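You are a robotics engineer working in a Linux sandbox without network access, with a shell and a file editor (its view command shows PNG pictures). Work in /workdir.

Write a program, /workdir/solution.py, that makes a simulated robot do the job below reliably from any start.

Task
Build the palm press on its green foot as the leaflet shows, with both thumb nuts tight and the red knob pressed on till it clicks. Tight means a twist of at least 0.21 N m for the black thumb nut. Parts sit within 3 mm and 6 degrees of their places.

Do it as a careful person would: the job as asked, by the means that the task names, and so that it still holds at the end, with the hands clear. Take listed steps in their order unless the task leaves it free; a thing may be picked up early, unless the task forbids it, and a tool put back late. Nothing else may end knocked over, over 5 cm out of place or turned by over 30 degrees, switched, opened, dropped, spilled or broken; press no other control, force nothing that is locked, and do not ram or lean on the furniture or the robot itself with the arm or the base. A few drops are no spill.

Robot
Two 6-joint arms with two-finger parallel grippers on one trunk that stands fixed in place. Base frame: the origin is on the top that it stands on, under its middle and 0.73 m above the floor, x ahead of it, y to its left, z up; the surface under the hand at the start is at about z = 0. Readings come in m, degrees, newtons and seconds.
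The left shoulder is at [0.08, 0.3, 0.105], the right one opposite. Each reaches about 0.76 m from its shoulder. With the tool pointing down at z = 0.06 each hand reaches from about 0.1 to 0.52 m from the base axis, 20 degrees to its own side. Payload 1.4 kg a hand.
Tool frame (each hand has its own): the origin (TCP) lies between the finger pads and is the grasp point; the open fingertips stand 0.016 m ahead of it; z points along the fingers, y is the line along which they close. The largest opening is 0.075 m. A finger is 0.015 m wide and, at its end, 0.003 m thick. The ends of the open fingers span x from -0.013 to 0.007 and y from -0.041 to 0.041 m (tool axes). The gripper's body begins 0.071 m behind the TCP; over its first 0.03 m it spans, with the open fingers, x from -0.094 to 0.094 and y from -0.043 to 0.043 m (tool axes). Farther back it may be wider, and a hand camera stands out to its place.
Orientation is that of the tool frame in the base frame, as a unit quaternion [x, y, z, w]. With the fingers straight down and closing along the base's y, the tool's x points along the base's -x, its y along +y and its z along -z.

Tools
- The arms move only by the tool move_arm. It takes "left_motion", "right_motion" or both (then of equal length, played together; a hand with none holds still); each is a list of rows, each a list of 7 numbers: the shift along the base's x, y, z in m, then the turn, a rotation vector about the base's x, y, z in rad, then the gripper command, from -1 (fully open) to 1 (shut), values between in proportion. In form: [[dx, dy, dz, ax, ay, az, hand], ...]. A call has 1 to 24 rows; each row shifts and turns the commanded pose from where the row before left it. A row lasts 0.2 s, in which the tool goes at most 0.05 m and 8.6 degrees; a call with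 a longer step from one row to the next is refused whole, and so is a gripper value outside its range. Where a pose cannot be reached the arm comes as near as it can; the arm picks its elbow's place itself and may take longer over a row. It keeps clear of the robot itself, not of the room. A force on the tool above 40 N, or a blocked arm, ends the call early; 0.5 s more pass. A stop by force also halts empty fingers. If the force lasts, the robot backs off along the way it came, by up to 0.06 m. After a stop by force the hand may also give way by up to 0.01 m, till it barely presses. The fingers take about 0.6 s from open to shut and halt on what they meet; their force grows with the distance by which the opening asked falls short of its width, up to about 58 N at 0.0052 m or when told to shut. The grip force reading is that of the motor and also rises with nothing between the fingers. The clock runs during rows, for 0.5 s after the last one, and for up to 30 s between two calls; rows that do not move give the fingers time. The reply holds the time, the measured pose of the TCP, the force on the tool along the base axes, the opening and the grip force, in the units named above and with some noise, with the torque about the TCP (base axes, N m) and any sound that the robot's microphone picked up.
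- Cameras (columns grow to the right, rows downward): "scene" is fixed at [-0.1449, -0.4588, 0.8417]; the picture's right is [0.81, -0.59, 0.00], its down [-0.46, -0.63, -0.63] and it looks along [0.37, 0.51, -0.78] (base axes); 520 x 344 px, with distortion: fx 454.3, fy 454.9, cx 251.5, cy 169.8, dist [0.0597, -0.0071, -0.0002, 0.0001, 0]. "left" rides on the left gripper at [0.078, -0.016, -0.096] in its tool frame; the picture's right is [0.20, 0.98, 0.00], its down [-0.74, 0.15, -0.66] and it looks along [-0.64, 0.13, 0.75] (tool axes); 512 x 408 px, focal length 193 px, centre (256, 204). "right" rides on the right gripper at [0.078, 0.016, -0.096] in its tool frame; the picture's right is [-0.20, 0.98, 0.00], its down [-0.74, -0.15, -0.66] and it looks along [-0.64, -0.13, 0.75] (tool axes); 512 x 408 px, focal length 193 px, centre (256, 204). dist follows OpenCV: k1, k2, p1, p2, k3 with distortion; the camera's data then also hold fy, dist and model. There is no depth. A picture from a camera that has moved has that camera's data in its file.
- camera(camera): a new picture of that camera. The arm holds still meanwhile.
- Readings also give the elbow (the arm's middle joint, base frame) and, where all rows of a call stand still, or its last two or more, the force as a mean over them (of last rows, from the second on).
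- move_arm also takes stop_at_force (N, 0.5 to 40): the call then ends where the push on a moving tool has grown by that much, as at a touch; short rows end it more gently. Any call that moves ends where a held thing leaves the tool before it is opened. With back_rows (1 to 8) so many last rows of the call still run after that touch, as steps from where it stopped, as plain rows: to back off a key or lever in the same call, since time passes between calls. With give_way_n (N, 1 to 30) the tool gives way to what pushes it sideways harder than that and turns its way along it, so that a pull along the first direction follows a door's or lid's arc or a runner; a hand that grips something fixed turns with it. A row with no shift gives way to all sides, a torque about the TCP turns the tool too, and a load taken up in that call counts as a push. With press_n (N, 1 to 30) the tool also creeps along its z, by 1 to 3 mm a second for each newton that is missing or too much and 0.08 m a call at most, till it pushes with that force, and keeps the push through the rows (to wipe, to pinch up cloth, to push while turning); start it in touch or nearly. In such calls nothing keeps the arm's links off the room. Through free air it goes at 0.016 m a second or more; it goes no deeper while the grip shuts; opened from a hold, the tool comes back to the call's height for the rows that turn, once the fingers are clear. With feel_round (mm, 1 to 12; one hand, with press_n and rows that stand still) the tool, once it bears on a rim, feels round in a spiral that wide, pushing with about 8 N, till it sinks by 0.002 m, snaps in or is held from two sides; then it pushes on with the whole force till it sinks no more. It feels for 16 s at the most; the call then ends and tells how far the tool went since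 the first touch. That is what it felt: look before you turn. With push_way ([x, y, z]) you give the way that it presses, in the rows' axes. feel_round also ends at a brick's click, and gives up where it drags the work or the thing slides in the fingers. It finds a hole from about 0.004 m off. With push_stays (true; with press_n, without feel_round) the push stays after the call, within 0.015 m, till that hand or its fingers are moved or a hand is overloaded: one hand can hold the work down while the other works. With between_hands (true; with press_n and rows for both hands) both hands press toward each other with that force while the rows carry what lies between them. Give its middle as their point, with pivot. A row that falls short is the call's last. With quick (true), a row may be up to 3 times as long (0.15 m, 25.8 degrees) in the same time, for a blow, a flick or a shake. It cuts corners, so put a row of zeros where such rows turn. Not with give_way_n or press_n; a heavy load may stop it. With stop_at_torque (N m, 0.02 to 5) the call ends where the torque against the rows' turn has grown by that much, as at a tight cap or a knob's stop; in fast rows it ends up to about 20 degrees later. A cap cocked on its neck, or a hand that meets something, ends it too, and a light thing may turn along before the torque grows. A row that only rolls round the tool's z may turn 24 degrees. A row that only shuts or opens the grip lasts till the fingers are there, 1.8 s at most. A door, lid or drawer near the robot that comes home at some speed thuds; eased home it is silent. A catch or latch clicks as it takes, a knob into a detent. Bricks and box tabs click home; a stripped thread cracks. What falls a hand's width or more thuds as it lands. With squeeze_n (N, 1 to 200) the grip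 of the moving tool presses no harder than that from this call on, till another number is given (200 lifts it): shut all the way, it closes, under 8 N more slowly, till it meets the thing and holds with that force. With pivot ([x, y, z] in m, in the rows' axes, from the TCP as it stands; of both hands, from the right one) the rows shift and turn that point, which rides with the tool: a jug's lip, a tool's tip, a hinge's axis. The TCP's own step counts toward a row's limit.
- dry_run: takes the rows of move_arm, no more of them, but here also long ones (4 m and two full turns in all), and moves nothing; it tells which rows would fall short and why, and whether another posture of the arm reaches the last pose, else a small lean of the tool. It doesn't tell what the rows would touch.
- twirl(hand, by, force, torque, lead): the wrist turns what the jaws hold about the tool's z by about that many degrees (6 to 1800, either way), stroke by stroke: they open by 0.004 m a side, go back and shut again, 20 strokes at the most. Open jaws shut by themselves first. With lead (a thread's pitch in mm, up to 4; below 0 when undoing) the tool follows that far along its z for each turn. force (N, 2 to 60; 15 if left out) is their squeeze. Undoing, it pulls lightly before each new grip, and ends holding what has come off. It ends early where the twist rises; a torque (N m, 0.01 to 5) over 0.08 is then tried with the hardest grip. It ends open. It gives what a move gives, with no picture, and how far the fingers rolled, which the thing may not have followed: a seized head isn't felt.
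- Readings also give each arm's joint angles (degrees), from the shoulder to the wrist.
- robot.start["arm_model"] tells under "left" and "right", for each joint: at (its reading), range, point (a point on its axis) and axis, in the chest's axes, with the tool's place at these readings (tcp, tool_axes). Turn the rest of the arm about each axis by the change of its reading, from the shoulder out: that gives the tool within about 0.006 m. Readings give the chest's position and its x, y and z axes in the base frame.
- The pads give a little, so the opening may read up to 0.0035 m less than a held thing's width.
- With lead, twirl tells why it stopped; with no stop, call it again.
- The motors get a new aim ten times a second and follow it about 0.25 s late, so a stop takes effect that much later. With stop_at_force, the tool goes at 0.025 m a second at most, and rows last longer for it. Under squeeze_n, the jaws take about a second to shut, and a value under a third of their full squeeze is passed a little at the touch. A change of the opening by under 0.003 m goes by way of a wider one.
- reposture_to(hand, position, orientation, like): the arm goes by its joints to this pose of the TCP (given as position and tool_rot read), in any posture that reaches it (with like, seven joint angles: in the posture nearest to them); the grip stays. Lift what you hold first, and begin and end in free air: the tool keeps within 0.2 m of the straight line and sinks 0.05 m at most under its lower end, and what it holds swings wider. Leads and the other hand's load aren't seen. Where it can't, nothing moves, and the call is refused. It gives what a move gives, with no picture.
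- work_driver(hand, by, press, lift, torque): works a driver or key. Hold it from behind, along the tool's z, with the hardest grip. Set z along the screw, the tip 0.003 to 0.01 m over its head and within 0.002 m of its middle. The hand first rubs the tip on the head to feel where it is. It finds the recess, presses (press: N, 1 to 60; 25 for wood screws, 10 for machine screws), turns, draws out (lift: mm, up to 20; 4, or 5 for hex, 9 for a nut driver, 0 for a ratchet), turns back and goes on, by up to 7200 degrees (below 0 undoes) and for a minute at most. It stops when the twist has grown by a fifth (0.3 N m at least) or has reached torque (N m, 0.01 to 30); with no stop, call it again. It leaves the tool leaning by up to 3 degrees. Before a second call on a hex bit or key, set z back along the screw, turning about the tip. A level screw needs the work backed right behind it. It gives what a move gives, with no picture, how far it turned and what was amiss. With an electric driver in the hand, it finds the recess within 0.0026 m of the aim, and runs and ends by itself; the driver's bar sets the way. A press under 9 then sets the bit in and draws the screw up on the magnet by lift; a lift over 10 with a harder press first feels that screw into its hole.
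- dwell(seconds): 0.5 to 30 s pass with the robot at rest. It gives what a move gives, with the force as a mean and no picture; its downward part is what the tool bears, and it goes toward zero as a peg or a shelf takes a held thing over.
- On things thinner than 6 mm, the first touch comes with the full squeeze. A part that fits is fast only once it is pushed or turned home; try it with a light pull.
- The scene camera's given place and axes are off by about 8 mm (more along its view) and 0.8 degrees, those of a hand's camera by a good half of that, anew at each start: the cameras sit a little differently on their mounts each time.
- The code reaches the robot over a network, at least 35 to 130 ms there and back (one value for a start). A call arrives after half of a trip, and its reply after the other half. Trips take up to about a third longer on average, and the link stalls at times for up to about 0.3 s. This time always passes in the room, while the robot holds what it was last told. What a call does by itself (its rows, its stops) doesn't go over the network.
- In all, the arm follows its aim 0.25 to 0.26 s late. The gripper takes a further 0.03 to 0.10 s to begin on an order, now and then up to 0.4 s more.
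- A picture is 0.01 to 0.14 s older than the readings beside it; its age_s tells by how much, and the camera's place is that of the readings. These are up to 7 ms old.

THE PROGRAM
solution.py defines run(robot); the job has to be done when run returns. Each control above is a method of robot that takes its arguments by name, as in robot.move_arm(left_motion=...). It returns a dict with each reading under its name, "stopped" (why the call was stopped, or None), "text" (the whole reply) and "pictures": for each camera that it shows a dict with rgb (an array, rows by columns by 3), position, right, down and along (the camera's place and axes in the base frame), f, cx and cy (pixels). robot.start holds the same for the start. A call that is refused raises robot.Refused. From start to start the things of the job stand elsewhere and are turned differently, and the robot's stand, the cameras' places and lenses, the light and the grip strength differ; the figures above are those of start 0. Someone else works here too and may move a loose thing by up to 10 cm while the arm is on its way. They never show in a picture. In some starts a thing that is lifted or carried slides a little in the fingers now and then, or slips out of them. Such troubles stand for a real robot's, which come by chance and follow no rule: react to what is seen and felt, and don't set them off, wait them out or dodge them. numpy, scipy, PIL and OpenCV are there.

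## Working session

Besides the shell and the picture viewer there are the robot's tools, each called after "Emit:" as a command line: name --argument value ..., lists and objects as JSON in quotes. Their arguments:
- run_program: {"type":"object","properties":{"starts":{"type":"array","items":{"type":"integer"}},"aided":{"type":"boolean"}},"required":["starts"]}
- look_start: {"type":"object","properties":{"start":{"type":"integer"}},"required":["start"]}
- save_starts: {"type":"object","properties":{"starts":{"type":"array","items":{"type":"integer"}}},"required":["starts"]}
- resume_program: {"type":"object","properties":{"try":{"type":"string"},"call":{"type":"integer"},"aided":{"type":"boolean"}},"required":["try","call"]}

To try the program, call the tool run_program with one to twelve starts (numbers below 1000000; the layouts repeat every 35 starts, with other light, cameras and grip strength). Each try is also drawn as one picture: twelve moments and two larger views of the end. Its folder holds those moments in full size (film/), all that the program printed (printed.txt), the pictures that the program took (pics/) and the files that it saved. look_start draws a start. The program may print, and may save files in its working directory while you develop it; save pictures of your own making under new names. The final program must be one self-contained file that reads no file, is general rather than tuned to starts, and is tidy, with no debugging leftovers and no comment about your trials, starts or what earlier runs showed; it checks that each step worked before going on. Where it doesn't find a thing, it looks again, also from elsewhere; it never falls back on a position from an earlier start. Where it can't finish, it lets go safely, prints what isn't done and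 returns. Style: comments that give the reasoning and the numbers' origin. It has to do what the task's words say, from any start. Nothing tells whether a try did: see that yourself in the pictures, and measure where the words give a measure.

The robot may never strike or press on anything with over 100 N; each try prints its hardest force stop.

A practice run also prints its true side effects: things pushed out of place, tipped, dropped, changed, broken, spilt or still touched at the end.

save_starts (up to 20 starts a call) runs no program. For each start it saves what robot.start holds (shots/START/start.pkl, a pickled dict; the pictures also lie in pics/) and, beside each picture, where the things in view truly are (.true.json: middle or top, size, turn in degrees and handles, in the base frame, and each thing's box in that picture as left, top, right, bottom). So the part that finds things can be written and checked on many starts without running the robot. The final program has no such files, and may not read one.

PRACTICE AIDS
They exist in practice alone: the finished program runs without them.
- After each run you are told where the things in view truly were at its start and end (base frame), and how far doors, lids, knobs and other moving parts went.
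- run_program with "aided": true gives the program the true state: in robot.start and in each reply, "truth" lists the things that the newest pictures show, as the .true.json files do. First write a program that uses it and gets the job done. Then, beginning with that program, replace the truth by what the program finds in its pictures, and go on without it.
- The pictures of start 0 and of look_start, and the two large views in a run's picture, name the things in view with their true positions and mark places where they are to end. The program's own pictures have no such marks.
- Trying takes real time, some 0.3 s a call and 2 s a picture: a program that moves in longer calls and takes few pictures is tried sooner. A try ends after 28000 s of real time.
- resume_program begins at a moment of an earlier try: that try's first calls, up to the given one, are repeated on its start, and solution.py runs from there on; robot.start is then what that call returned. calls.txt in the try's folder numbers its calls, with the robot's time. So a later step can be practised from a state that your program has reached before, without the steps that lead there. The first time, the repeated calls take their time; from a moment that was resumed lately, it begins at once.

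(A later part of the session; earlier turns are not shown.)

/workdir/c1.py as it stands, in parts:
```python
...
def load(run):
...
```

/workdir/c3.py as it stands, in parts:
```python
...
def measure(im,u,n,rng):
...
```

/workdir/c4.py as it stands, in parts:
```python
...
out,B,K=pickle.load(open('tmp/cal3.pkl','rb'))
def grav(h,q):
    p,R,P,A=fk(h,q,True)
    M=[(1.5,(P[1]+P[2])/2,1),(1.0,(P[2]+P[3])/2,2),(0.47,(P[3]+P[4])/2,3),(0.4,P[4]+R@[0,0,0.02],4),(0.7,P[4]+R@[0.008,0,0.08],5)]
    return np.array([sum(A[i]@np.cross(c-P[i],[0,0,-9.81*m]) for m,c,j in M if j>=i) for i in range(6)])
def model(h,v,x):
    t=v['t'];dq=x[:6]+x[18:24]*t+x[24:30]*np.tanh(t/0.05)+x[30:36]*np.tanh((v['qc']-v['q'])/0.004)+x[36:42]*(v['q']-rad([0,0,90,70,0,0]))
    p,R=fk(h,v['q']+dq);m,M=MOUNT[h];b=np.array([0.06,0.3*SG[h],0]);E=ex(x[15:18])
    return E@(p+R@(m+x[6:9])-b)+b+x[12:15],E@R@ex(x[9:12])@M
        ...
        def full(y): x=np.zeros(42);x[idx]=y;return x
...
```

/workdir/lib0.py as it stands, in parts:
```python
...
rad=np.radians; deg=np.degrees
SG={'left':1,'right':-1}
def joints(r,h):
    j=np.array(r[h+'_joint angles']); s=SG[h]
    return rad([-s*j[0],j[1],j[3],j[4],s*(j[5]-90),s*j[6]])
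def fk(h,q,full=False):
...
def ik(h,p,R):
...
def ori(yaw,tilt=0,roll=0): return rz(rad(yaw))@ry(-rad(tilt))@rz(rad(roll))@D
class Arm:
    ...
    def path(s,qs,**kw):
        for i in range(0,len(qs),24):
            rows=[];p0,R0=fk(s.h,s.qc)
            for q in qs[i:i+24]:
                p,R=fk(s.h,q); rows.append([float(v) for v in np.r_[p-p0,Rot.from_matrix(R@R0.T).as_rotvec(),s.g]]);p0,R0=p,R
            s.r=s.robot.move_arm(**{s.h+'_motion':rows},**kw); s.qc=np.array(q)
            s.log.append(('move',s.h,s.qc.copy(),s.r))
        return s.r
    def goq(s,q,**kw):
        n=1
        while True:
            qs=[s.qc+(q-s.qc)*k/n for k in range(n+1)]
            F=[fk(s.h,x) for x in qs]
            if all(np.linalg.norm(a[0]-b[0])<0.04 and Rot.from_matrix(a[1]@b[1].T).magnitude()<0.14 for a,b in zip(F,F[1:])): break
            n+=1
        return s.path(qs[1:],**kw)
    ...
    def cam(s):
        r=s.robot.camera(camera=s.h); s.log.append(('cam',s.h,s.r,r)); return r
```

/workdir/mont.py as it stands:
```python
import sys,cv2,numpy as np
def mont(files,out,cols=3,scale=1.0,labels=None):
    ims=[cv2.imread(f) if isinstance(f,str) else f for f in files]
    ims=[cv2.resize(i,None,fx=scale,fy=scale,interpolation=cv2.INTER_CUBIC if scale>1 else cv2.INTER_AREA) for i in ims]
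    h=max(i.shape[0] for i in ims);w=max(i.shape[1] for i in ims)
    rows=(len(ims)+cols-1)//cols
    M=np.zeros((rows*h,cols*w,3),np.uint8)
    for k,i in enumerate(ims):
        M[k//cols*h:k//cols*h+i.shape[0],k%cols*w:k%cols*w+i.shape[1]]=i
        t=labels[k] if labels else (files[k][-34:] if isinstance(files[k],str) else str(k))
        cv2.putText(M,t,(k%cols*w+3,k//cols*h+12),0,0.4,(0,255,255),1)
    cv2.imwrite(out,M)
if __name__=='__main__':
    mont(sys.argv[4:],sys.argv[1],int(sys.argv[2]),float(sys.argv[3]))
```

Emit:
run_program --starts '[6,0]'

```text
start 6: the program ran to its end; ended at 155 s after 131 calls; force stops 0; side effects: none; picture: runs/006_start6/film.png
truly, at the start (base frame, m): brass nest die middle [0.424, 0.183, 0.01], turned -109.0 degrees; spacer sleeve middle [0.217, -0.031, 0.038], turned -140.0 degrees; spacer sleeve middle [0.427, 0.049, 0.038], turned -7.0 degrees; green press bridge middle [0.264, -0.184, 0.012], turned 165.0 degrees; return spring middle [0.167, 0.079, 0.008], turned 49.0 degrees; steel ram middle [0.349, 0.135, 0.051], turned -139.0 degrees; black thumb nut middle [0.23, 0.217, 0.008], turned -117.0 degrees; black thumb nut middle [0.355, 0.199, 0.008], turned 28.0 degrees; red palm knob middle [0.26, -0.28, 0.016], turned -120.0 degrees; big plunger middle [0.387, 0.333, 0.016], turned -60.0 degrees; big plunger middle [0.349, 0.333, 0.016], turned -130.0 degrees; short steel spring coils middle [0.387, 0.377, 0.016], slid to 0.0 (shut 0.0, open 0.007); short steel spring middle [0.387, 0.377, 0.009], turned 90.0 degrees; big plunger middle [0.311, 0.333, 0.016], turned 160.0 degrees; ram holder middle [0.38, -0.205, 0.019], turned -90.0 degrees; short steel spring coils middle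 [0.349, 0.377, 0.016], slid to 0.0 (shut 0.0, open 0.007)
truly, at the end (base frame, m): brass nest die middle [0.424, 0.183, 0.01], turned -109.0 degrees; spacer sleeve middle [0.217, -0.031, 0.038], turned -140.0 degrees; spacer sleeve middle [0.427, 0.049, 0.038], turned -7.0 degrees; green press bridge middle [0.264, -0.184, 0.012], turned 165.0 degrees; return spring middle [0.167, 0.079, 0.008], turned 49.0 degrees; steel ram middle [0.349, 0.135, 0.051], turned -139.0 degrees; black thumb nut middle [0.23, 0.217, 0.008], turned -117.0 degrees; black thumb nut middle [0.355, 0.199, 0.008], turned 28.0 degrees; red palm knob middle [0.26, -0.28, 0.016], turned -120.0 degrees; ram holder middle [0.38, -0.205, 0.019], turned -90.0 degrees; big plunger middle [0.311, 0.333, 0.016], turned 160.0 degrees; big plunger middle [0.273, 0.333, 0.016], turned 90.0 degrees; big plunger middle [0.349, 0.333, 0.016], turned -130.0 degrees; big plunger middle [0.387, 0.333, 0.016], turned -60.0 degrees; spring and plunger holder middle [0.33, 0.355, 0.006], turned -90.0 degrees; palm press leaflet middle [0.565, -0.045, 0.133], turned -92.0 degrees
truly, parts that move: short steel spring coils slides from 0 (shut) to 7 (open) mm: 0 at the start, 0 to 0 on the way, 0 at the end; return spring coils slides from 0 (shut) to 14 (open) mm: 0 at the start, 0 to 0 on the way, 0 at the end

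start 0: the program ran to its end; ended at 157 s after 131 calls; force stops 0; side effects: none; picture: runs/006_start0/film.png
truly, at the start (base frame, m): brass nest die middle [0.156, 0.156, 0.01], turned -42.0 degrees; spacer sleeve middle [0.441, -0.005, 0.038], turned -143.0 degrees; spacer sleeve middle [0.249, 0.192, 0.038], turned -174.0 degrees; green press bridge middle [0.394, -0.103, 0.012], turned 0.0 degrees; return spring middle [0.222, -0.008, 0.008], turned 86.0 degrees; steel ram middle [0.297, -0.194, 0.051], turned -107.0 degrees; black thumb nut middle [0.371, 0.051, 0.008], turned -83.0 degrees; black thumb nut middle [0.175, -0.104, 0.008], turned 48.0 degrees; red palm knob middle [0.247, -0.309, 0.016], turned 94.0 degrees; big plunger middle [0.387, 0.283, 0.016], turned -60.0 degrees; short steel spring coils middle [0.387, 0.327, 0.016], slid to 0.0 (shut 0.0, open 0.007); big plunger middle [0.349, 0.283, 0.016], turned -130.0 degrees; ram holder middle [0.38, -0.255, 0.019], turned -90.0 degrees; short steel spring middle [0.387, 0.327, 0.009], turned 90.0 degrees; short steel spring coils middle [0.349, 0.327, 0.016], slid to 0.0 (shut 0.0, open 0.007); short steel spring middle [0.349, 0.327, 0.009], turned 90.0 degrees
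truly, at the end (base frame, m): brass nest die middle [0.156, 0.156, 0.01], turned -42.0 degrees; spacer sleeve middle [0.441, -0.005, 0.038], turned -143.0 degrees; spacer sleeve middle [0.249, 0.192, 0.038], turned -174.0 degrees; green press bridge middle [0.394, -0.103, 0.012], turned 0.0 degrees; return spring middle [0.222, -0.008, 0.008], turned 86.0 degrees; steel ram middle [0.297, -0.194, 0.051], turned -107.0 degrees; black thumb nut middle [0.371, 0.051, 0.008], turned -83.0 degrees; black thumb nut middle [0.175, -0.104, 0.008], turned 48.0 degrees; red palm knob middle [0.247, -0.309, 0.016], turned 94.0 degrees; ram holder middle [0.38, -0.255, 0.019], turned -90.0 degrees; big plunger middle [0.311, 0.283, 0.016], turned 160.0 degrees; big plunger middle [0.273, 0.283, 0.016], turned 90.0 degrees; big plunger middle [0.349, 0.283, 0.016], turned -130.0 degrees; return spring coils middle [0.222, -0.008, 0.023], slid to 0.0 (shut 0.0, open 0.014); spring and plunger holder middle [0.33, 0.305, 0.006], turned -90.0 degrees; big plunger middle [0.387, 0.283, 0.016], turned -60.0 degrees
truly, parts that move: short steel spring coils slides from 0 (shut) to 7 (open) mm: 0 at the start, 0 to 0 on the way, 0 at the end; return spring coils slides from 0 (shut) to 14 (open) mm: 0 at the start, 0 to 0 on the way, 0 at the end
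```

```bash
cd /workdir; cat > t1.py <<'E'
from lib0 import *
np.set_printoptions(precision=2)
log=pickle.load(open('runs/006_start6/log.pkl','rb'))
i=log.index(('mark','ramp'));j=log.index(('mark','dither'))
q0=log[i+1][2]
Q=np.array([deg(joints(e[3],'right')-q0) for e in log[i+1:j]]);C=np.array([deg(e[2]-q0) for e in log[i+1:j]])
for k in range(6): print(k,' '.join('%d'%round(v*10) for v in np.diff(Q[:,k])),'| lag',(C-Q)[[20,24,44,48,68,72],k])
for e in log[j+2::2]: print(deg(joints(e[3],'right')-e[2]),(e[3]['right_position']-fk('right',e[2])[0])*1e3,e[3]['right_wrist_force'])
print([(e[2][e[1]+'_gripper_width'],e[2][e[1]+'_finger_force']) for e in log if e[0]=='cam'][:7])
E
python3 t1.py; python3 mont.py tmp/m1.png 3 1.2 $(ls runs/006_start6/pics/*.png | sed -n '4p;6p;9p;11p;13p;16p')
```

```text
0 0 2 0 1 3 0 0 0 0 0 1 2 0 1 2 0 0 1 2 0 0 1 2 0 0 0 0 0 -1 1 -1 -2 1 0 -1 0 0 0 -1 1 0 -1 0 -1 0 -2 0 -1 0 0 0 0 1 -1 1 0 1 0 0 1 0 0 -1 1 0 0 0 1 0 0 2 1 | lag [ 0.57  0.59 -0.51 -0.53  0.67  0.69]
1 0 0 7 0 1 0 3 0 4 0 4 0 2 0 2 0 2 4 1 0 0 4 0 0 3 0 0 0 0 0 0 -1 0 -4 0 -1 -2 -2 0 -3 -2 0 0 -4 0 -2 0 -4 0 0 0 0 0 1 0 0 0 3 0 2 2 1 1 3 0 2 1 4 0 0 4 0 | lag [ 0.57  0.77 -0.63 -0.63  0.37  0.57]
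2 2 0 0 -1 0 0 0 0 0 0 -2 0 -3 0 -3 -1 0 -4 0 -1 -1 -5 0 0 -1 -1 0 0 0 0 0 0 0 0 0 1 1 3 0 2 2 0 0 2 2 3 0 3 0 0 0 0 0 0 0 -1 0 0 0 0 0 -2 -1 -4 0 0 -2 -3 0 -1 -2 -1 | lag [-1.26 -1.26  0.84  0.64 -1.06 -1.26]
3 0 0 0 0 0 0 1 0 4 1 1 1 2 0 3 1 1 1 2 2 0 3 1 0 3 0 0 0 0 0 0 0 0 -4 0 0 -2 -2 -1 -2 -1 -1 -1 -1 -2 -3 0 -2 0 0 0 0 0 0 0 0 0 3 0 0 2 2 1 3 1 0 1 2 0 2 2 2 | lag [ 0.79  0.99 -0.81 -0.71  0.79  0.79]
4 0 0 1 0 0 0 3 1 2 1 1 0 5 0 0 0 5 0 0 4 2 0 0 5 0 0 -1 0 0 -1 -1 1 -3 0 -2 -1 -1 -4 0 -3 -3 -1 -1 -2 0 -2 -2 -3 0 1 0 0 0 1 0 1 0 2 0 5 0 3 3 0 0 5 1 1 0 4 1 0 | lag [ 0.38  0.28 -0.42 -0.32  0.38  0.48]
5 2 0 1 3 0 2 3 0 3 0 2 0 3 4 1 0 4 2 0 3 0 2 0 4 0 0 -1 0 0 0 0 0 -2 -1 -1 -3 0 -3 0 -3 -3 0 -4 -2 0 -1 -3 -2 0 1 -1 1 0 0 0 3 0 1 0 3 1 2 4 0 0 4 1 3 0 2 2 0 | lag [ 0.19  0.19 -0.51 -0.51  0.19  0.39]
[-0.33  0.18  0.42 -0.21  0.03  0.3 ] [ 0.4  -1.62 -3.25] [0.4, 0.3, 1.0]
[-0.18  0.24  0.16  0.06  0.13  0.36] [-0.08 -1.1  -1.78] [0.8, 0.2, 0.9]
[-0.23  0.18  0.39 -0.15 -0.06  0.17] [ 0.4  -1.17 -2.79] [-0.4, -0.2, -0.8]
[-0.46  0.13  0.21 -0.25  0.28  0.41] [ 1.23 -0.92 -1.06] [0.8, -0.5, 0.3]
[-0.12  0.02  0.31 -0.33  0.04  0.26] [ 0.56 -0.5  -1.63] [-0.6, 1.0, -0.3]
[-0.03  0.27  0.14 -0.21 -0.03  0.3 ] [ 1.24  0.02 -1.58] [-0.5, 0.5, -0.4]
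[-0.04  0.18  0.36 -0.2   0.06  0.28] [-0.11  0.   -2.43] [0.6, -0.8, 0.1]
[-0.23  0.33 -0.05  0.07 -0.05  0.36] [ 0.93 -1.24 -1.16] [1.6, 0.9, 1.3]
[-0.15  0.22  0.45 -0.2   0.02  0.26] [ 0.07 -0.89 -3.28] [-0.1, -0.6, 0.1]
[-0.11  0.17  0.27 -0.28  0.18  0.47] [ 0.65 -0.02 -1.62] [0.1, 1.0, 0.3]
[-0.19  0.37  0.36 -0.12 -0.06  0.21] [ 0.39 -0.98 -3.14] [0.4, 0.3, -0.7]
[-0.1   0.31  0.13  0.04 -0.04  0.13] [ 0.36 -0.45 -2.16] [0.1, 0.5, 0.8]
[(0.075, 0.0), (0.056, 0.0), (0.038, 0.0), (0.019, 0.0), (0.004, 0.2), (0.0, 46.3), (0.075, 0.1)]
```

View /workdir/tmp/m1.png

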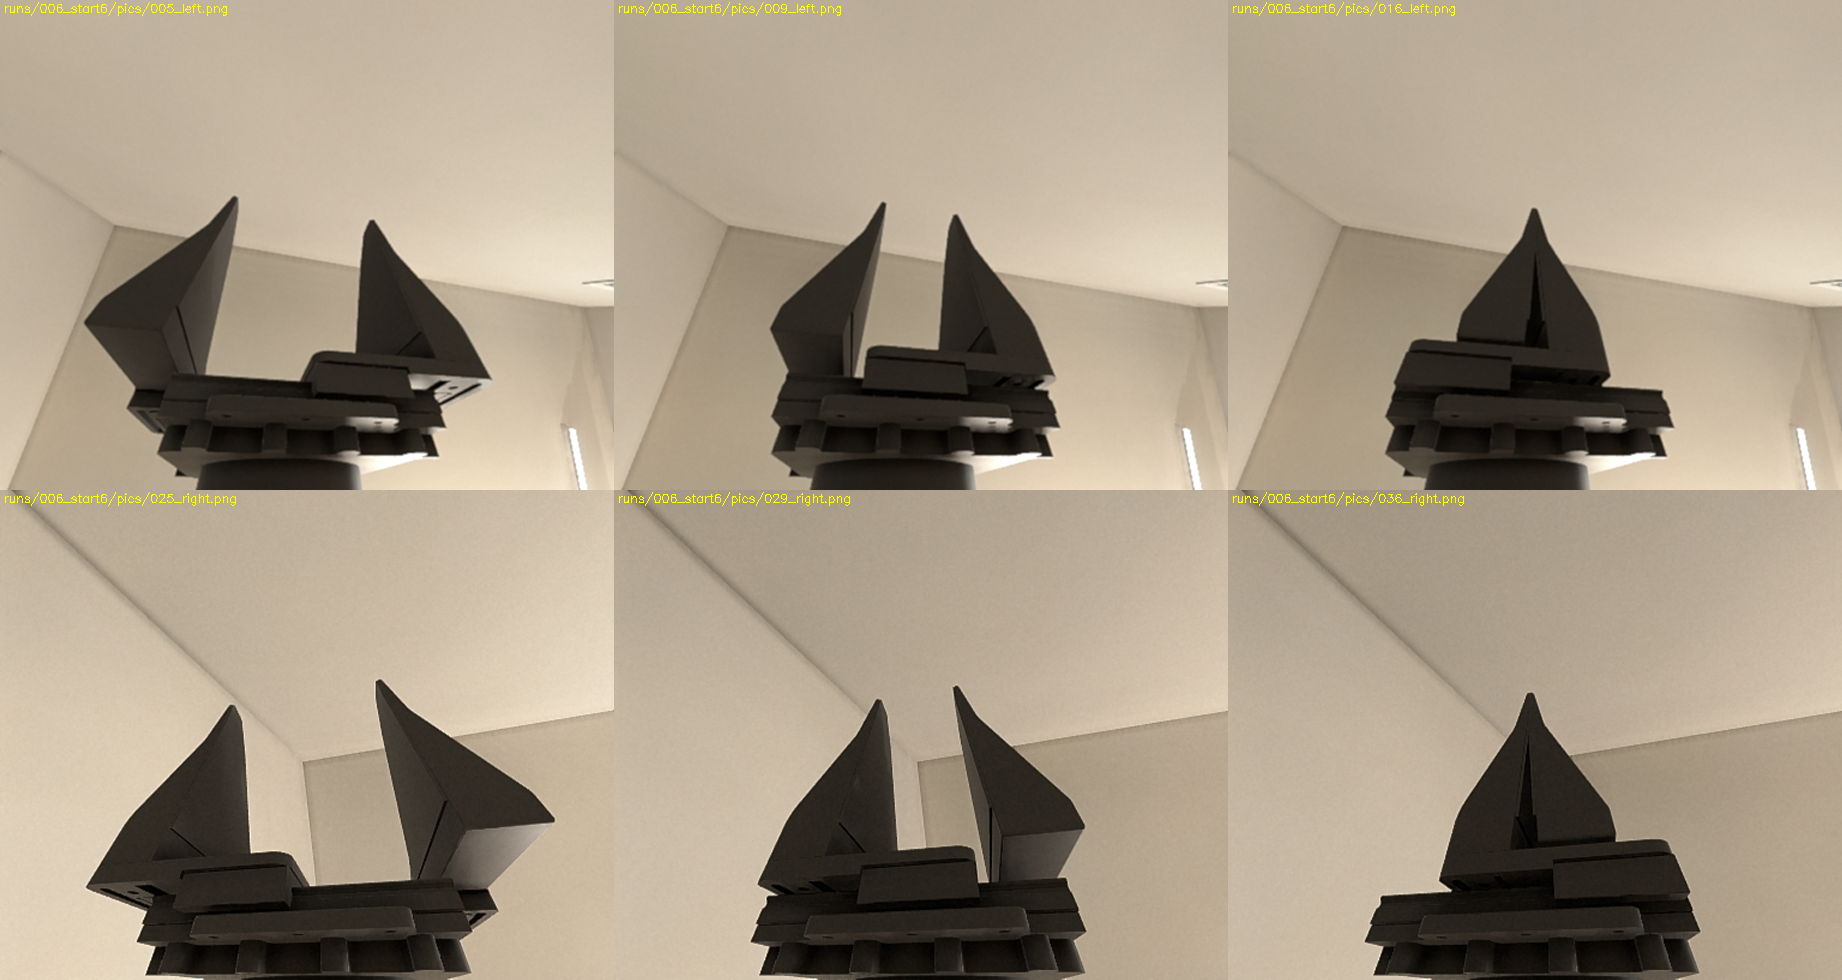

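```bash
cd /workdir
ls -l --time-style=full-iso runs/00[56]_start*/{log.pkl,solution.py} | awk '{print $7,$9}'
cat > e1.py <<'E'
def run(robot):
    log=[]
    arms={h:Arm(robot,h,log) for h in SG}
    L,R=arms['left'],arms['right']
    for h in SG: arms[h].goq(ik(h,[0.3,0.3*SG[h],0.25],ori(0,40)))
    L.goq(ik('left',[0.33,0.1,0.3],ori(0,90)))
    R.goq(ik('right',[0.31,0.02,0.345],ori(90,55))); R.cam(); log.append(('other',L.r))
    L.g=0.5; L.path([L.qc]*4); R.cam(); log.append(('other',L.r))
    L.goq(ik('left',[0.33,0.1,0.3],ori(0,90,90))); R.cam(); log.append(('other',L.r))
    L.goq(ik('left',[0.33,0.1,0.3],ori(0,90,35))); R.cam(); log.append(('other',L.r))
    L.goq(ik('left',[0.36,0.17,0.3],ori(0,90,0))); R.cam(); log.append(('other',L.r))
    L.g=-1;L.goq(ik('left',[0.36,0.15,0.3],ori(0,90,-90))); R.cam(); log.append(('other',L.r))
    pickle.dump(log,open('log.pkl','wb'))
E
cat lib0.py e1.py > solution.py; python3 -c "
from lib0 import *
for a in [('left',[0.33,0.1,0.3],ori(0,90)),('right',[0.31,0.02,0.345],ori(90,55)),('left',[0.33,0.1,0.3],ori(0,90,90)),('left',[0.36,0.15,0.3],ori(0,90,-90))]: print(ik(*a))"
```

```text
13:28:44.694952672 runs/005_start0/log.pkl
13:24:51.892873978 runs/005_start0/solution.py
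13:28:41.110952520 runs/005_start1/log.pkl
13:24:51.639616217 runs/005_start1/solution.py
13:28:39.294952444 runs/005_start6/log.pkl
13:24:51.093649746 runs/005_start6/solution.py
13:47:23.130999845 runs/006_start0/log.pkl
13:45:12.398525801 runs/006_start0/solution.py
13:47:18.359435955 runs/006_start6/log.pkl
13:45:12.214759540 runs/006_start6/solution.py
[-1.0921 -0.4756  2.2695 -0.2231  1.0921  0.    ]
[0.6965 0.2728 0.7894 1.3376 0.6794 0.6011]
[-0.9837 -0.6432  2.5186 -0.3046  0.9837  1.5708]
[-0.967  -0.4141  2.4112 -0.4263  0.967  -1.5708]
```

Emit:
run_program --starts '[6]'

```text
start 6: the program ran to its end; ended at 21 s after 15 calls; force stops 0; side effects: none; picture: runs/007_start6/film.png
truly, at the start (base frame, m): brass nest die middle [0.424, 0.183, 0.01], turned -109.0 degrees; spacer sleeve middle [0.217, -0.031, 0.038], turned -140.0 degrees; spacer sleeve middle [0.427, 0.049, 0.038], turned -7.0 degrees; green press bridge middle [0.264, -0.184, 0.012], turned 165.0 degrees; return spring middle [0.167, 0.079, 0.008], turned 49.0 degrees; steel ram middle [0.349, 0.135, 0.051], turned -139.0 degrees; black thumb nut middle [0.23, 0.217, 0.008], turned -117.0 degrees; black thumb nut middle [0.355, 0.199, 0.008], turned 28.0 degrees; red palm knob middle [0.26, -0.28, 0.016], turned -120.0 degrees; big plunger middle [0.387, 0.333, 0.016], turned -60.0 degrees; big plunger middle [0.349, 0.333, 0.016], turned -130.0 degrees; short steel spring coils middle [0.387, 0.377, 0.016], slid to 0.0 (shut 0.0, open 0.007); short steel spring middle [0.387, 0.377, 0.009], turned 90.0 degrees; big plunger middle [0.311, 0.333, 0.016], turned 160.0 degrees; ram holder middle [0.38, -0.205, 0.019], turned -90.0 degrees; short steel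 spring coils middle [0.349, 0.377, 0.016], slid to 0.0 (shut 0.0, open 0.007)
truly, at the end (base frame, m): brass nest die middle [0.424, 0.183, 0.01], turned -109.0 degrees; spacer sleeve middle [0.217, -0.031, 0.038], turned -140.0 degrees; spacer sleeve middle [0.427, 0.049, 0.038], turned -7.0 degrees; green press bridge middle [0.264, -0.184, 0.012], turned 165.0 degrees; return spring middle [0.167, 0.079, 0.008], turned 49.0 degrees; steel ram middle [0.349, 0.135, 0.051], turned -139.0 degrees; black thumb nut middle [0.355, 0.199, 0.008], turned 28.0 degrees; red palm knob middle [0.26, -0.28, 0.016], turned -120.0 degrees; big plunger middle [0.349, 0.333, 0.016], turned -130.0 degrees; big plunger middle [0.311, 0.333, 0.016], turned 160.0 degrees; big plunger middle [0.387, 0.333, 0.016], turned -60.0 degrees; return spring coils middle [0.167, 0.079, 0.023], slid to 0.0 (shut 0.0, open 0.014); big plunger middle [0.273, 0.333, 0.016], turned 90.0 degrees; palm press leaflet middle [0.565, -0.045, 0.133], turned -92.0 degrees; spring and plunger holder middle [0.33, 0.355, 0.006], turned -90.0 degrees; short steel spring coils middle [0.349, 0.377, 0.016], slid to 0.0 (shut 0.0, open 0.007)
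truly, parts that move: short steel spring coils slides from 0 (shut) to 7 (open) mm: 0 at the start, 0 to 0 on the way, 0 at the end; return spring coils slides from 0 (shut) to 14 (open) mm: 0 at the start, 0 to 0 on the way, 0 at the end
```

```bash
cd /workdir; python3 mont.py tmp/m1.png 3 1.2 $(ls runs/007_start6/pics/*.png | grep -v 000_)
```

```text
(no output)
```

View /workdir/tmp/m1.png

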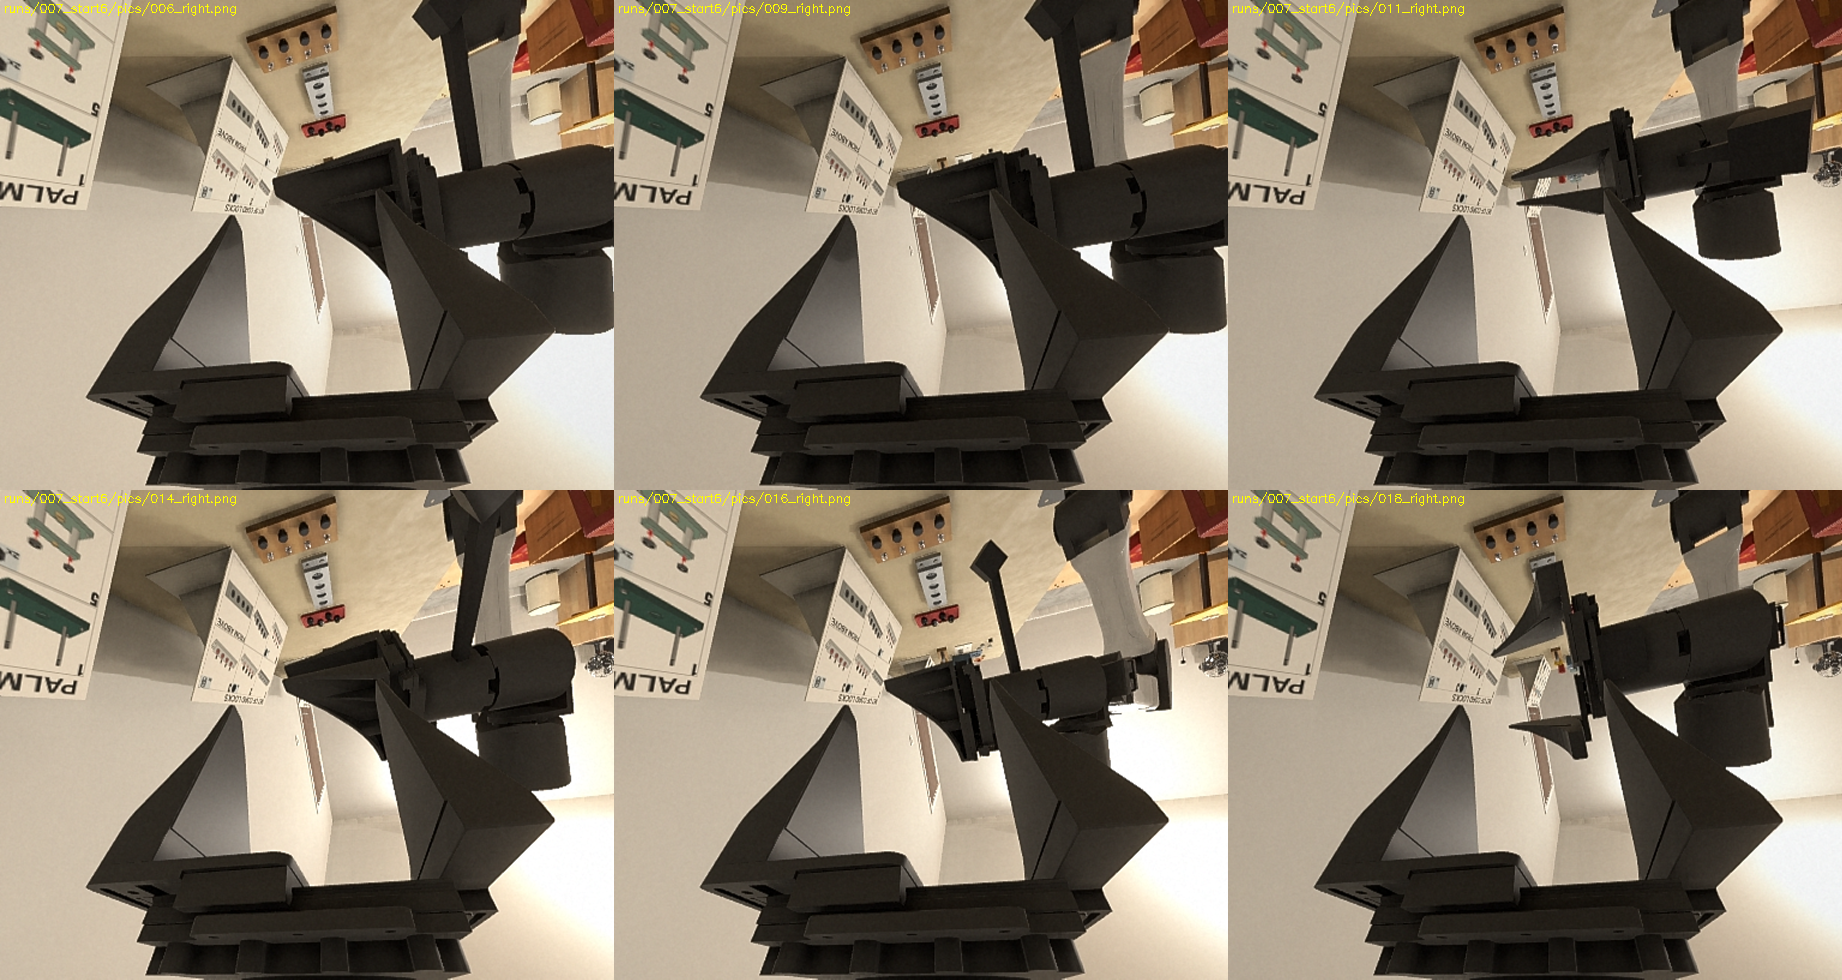

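```bash
cd /workdir; export OMP_NUM_THREADS=1 OPENBLAS_NUM_THREADS=1; python3 - <<'E'
s=open('c5.py').read()
import re
s=re.sub(r"for name,use in \[.*\]:","for name,use in [('b+f+d',[0,1,2,3,5])]:",s)
s=s.replace("np.set_printoptions(precision=2)","np.set_printoptions(precision=2);X={}")+"    X[run[9:],h]=x\npickle.dump(X,open('tmp/X.pkl','wb'))\n"
s=s.replace("print(","(")
open('c6.py','w').write(s)
E
python3 c6.py
cat > t1.py <<'E'
from c4 import *
X=pickle.load(open('tmp/X.pkl','rb'))
log=pickle.load(open('runs/007_start6/log.pkl','rb'))
qc={};ims=[];k=0
for i,e in enumerate(log):
    if e[0]=='move':qc[e[1]]=e[2]
    if e[0]!='cam':continue
    def v(h,r): q=joints(r,h);return dict(q=q,qc=qc[h],t=grav(h,q))
    c,C=model('right',v('right',e[2]),X['start6','right'])
    x=X['start6','left'];cl,Cl=model('left',v('left',log[i+1][1]),x);R=Cl@(ex(x[9:12])@MOUNT['left'][1]).T;p=cl-R@(MOUNT['left'][0]+x[6:9])
    eye=(c-p)@R;w=log[i+1][1]['left_gripper_width'];print(eye,w)
    a,z=np.meshgrid((np.arange(600)-300)/3000,(np.arange(540)-450)/3000)
    W=np.stack([a,0*a+np.sign(eye[1])*w/2,z],-1) if abs(eye[1])>abs(eye[0]) else np.stack([0*a,a,z],-1)
    im=cv2.remap(e[3]['pictures']['right']['rgb'][...,::-1],pr(c,C,W@R.T+p).astype('f4'),None,cv2.INTER_CUBIC);im=(255*(im/255)**0.5).astype('u1')
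    for u in range(0,600,30):
        for vv in range(0,540,30): cv2.circle(im,(u,vv),1 if (u,vv)!=(300,450) else 3,(255,0,255) if u==300 or vv==450 else (0,255,0),-1)
    if k in(0,1,2,4,5):ims.append(im)
    k+=1
mont(ims,'tmp/m1.png',3,1)
E
python3 t1.py
```

```text
[-0.0317 -0.193  -0.0228] 0.075
[-0.0217 -0.1958 -0.0277] 0.0185
[ 0.1954 -0.0339 -0.0306] 0.0185
[ 0.1008 -0.1712 -0.0305] 0.0185
[-0.0233 -0.2634 -0.0667] 0.0185
[-0.2508  0.0126 -0.0589] 0.0747
```

View /workdir/tmp/m1.png

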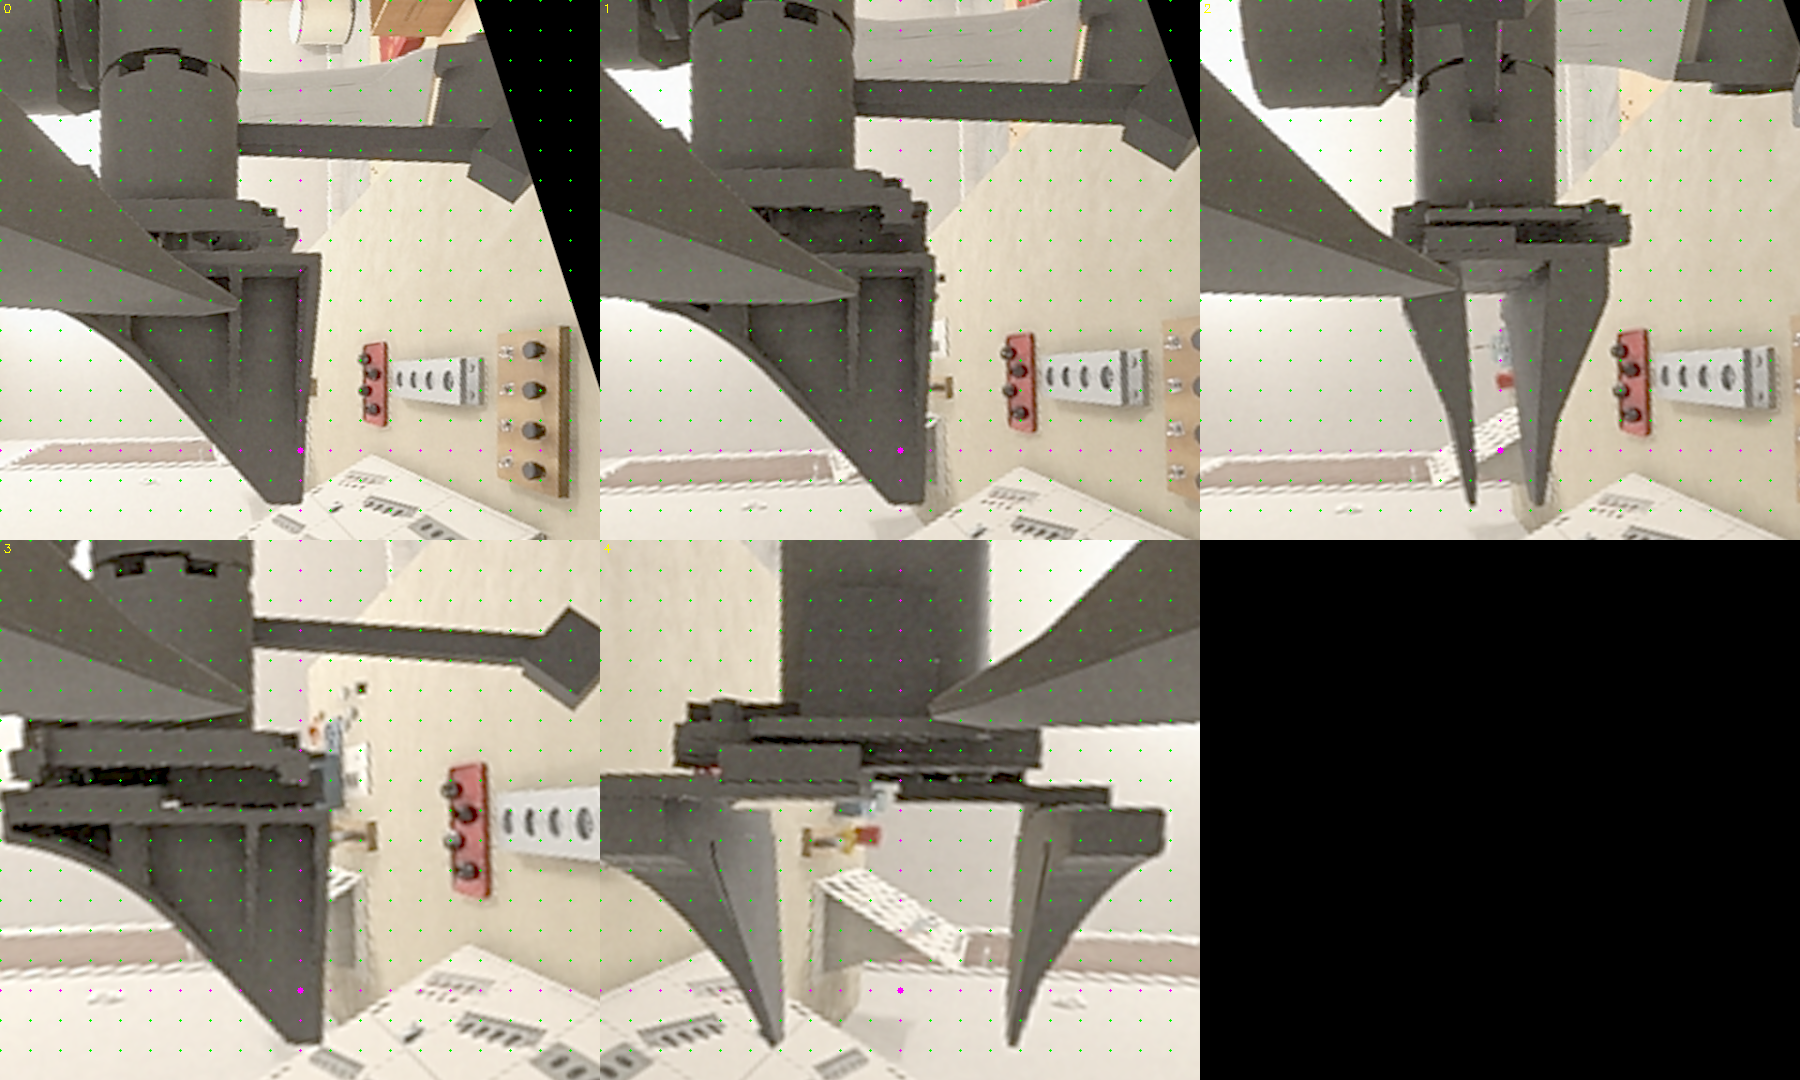

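```bash
cd /workdir; export OMP_NUM_THREADS=1 OPENBLAS_NUM_THREADS=1
cat > f1.py <<'E'
from c4 import *
X=pickle.load(open('tmp/X.pkl','rb'))
pics=[]
for st in['start6','start0']:
    for e in pickle.load(open(f'runs/006_{st}/log.pkl','rb')):
        if e[0]=='cam' and e[2][e[1]+'_gripper_width']>0.003: pics.append(((st,e[1]),e[2][e[1]+'_gripper_width'],e[3]['pictures'][e[1]]['rgb']))
for run,(V,T) in out.items():
    for h in V: pics.append(((run[9:],h),0.075,np.percentile([v['rgb'] for v in V[h]],70,axis=0)))
pics=[(a,{0.056:.05625,0.038:.0375,0.019:.01875,0.004:.00375}.get(round(b,3),b),cv2.GaussianBlur(c.astype('f4'),(0,0),0.6)) for a,b,c in pics]
keys=list(X)
# x, yoff, z
V0=np.array([[5,0,16],[5,2.5,16],[6,6.5,-9],[6,22,-46],[6,22.5,-58],[-5,0,16],[-45,0,-30]],float)
SEG=[(0,1,1),(1,2,8),(2,3,14),(3,4,4),(5,6,12)]
def geom(Vv,w):
    P=[];T=[]
    for s in(-1,1):
        W=Vv/1e3*[1,s,1]+[0,s*w/2,0]
        for a,b,n in SEG:
            if a==5 and w<0.05: continue
            for t in (np.arange(n)+1)/(n+1):P.append(W[a]+t*(W[b]-W[a]));T.append(W[b]-W[a])
    return np.array(P),np.array(T)
def camk(y,k): d=y[21+6*keys.index(k):][:6];m,M=MOUNT[k[1]];return m+d[:3]/1e3,ex(rad(d[3:]))@M
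y=np.r_[V0.ravel(),np.concatenate([np.r_[X[k][6:9]*1e3,deg(X[k][9:12])] for k in keys])];y0=y.copy()
sig=np.r_[np.full(21,3.),np.tile([0.6,3,0.6,0.2,0.2,1.0],len(keys))];sig[[1,16]]=0.02;sig[20]=0.1
for rng in [10,7,4,3,2,2]:
    O=[]
    for k,w,im in pics:
        P,T=geom(y[:21].reshape(-1,3),w);u=pr(*camk(y,k),P);d=pr(*camk(y,k),P+0.01*T)-u;n=d[:,::-1]*[1,-1]/np.linalg.norm(d,axis=1)[:,None]
        e,g=measure(im,u,n,rng);O.append((u+e[:,None]*n,n))
    f=lambda y:np.r_[np.concatenate([((pr(*camk(y,k),geom(y[:21].reshape(-1,3),w)[0])-u)*n).sum(1) for (k,w,im),(u,n) in zip(pics,O)])/0.3,(y-y0)/sig,(y[0]-y[3])/.01,(y[2]-y[5])/.01,(y[2]-y[17])/.1]
    for it in range(2):
        r=f(y);J=np.array([(f(y+1e-3*d)-r)/1e-3 for d in np.eye(len(y))]).T;w=1/(1+(r/rng)**2);w[-len(y)-3:]=1
        y=y-np.linalg.solve(J.T@(J*w[:,None]),J.T@(w*r))
    print(rng,np.percentile(abs(f(y)[:-len(y)-3])*0.3,[50,90,99]))
print(y[:21].reshape(-1,3).round(2))
for k,a,b in zip(keys,y[21:].reshape(-1,6),y0[21:].reshape(-1,6)):print(k,a.round(2),(a-b).round(2))
ims=[]
for k,w,im in [pics[0],pics[9],pics[-3]]:
    im=cv2.resize(im[140:340,50:480,::-1].astype('u1'),None,fx=2,fy=2)
    for u in pr(*camk(y,k),geom(y[:21].reshape(-1,3),w)[0]): cv2.circle(im,(round((u[0]-50)*2+.5),round((u[1]-140)*2+.5)),1,(255,0,255),-1)
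    ims.append(im)
mont(ims,'tmp/m1.png',2,1)
E
python3 f1.py
```

```text
10 [0.1436 0.4108 1.0335]
7 [0.1564 0.6313 3.8869]
4 [0.1432 0.4933 3.0199]
3 [0.1461 0.5461 1.9345]
2 [0.1283 0.5349 2.1286]
2 [0.1325 0.4894 1.4508]
[[  5.39  -0.    15.63]
 [  5.39   3.04  15.63]
 [  5.94   7.62 -12.02]
 [  6.03  23.74 -50.69]
 [  2.22  27.21 -54.88]
 [ -6.28  -0.02  15.62]
 [-45.47   1.78 -30.  ]]
('start6', 'left') [-3.63  2.16  0.32 -0.22  0.01  0.33] [ 0.23  1.84 -0.53  0.2   0.01  0.67]
('start6', 'right') [-10.43  -1.44   6.42   0.03  -0.43  -0.62] [ 0.01 -1.69  0.89 -0.2  -0.05 -0.71]
('start1', 'left') [-7.01  3.27  4.42 -0.12  0.42  0.03] [-0.06 -0.91 -0.03  0.16  0.02 -0.51]
('start1', 'right') [-1.68 -3.13 -3.7  -0.32 -0.07 -0.31] [-0.29 -0.21  0.24 -0.1   0.12 -0.03]
('start0', 'left') [-5.01 -2.33  5.97  0.08  0.13  0.35] [ 0.24  1.13 -0.    0.19 -0.06  0.48]
('start0', 'right') [ 5.33 -1.83 -4.   -0.24 -0.46  0.02] [ 0.06 -0.84 -0.35 -0.18 -0.01 -0.23]
```

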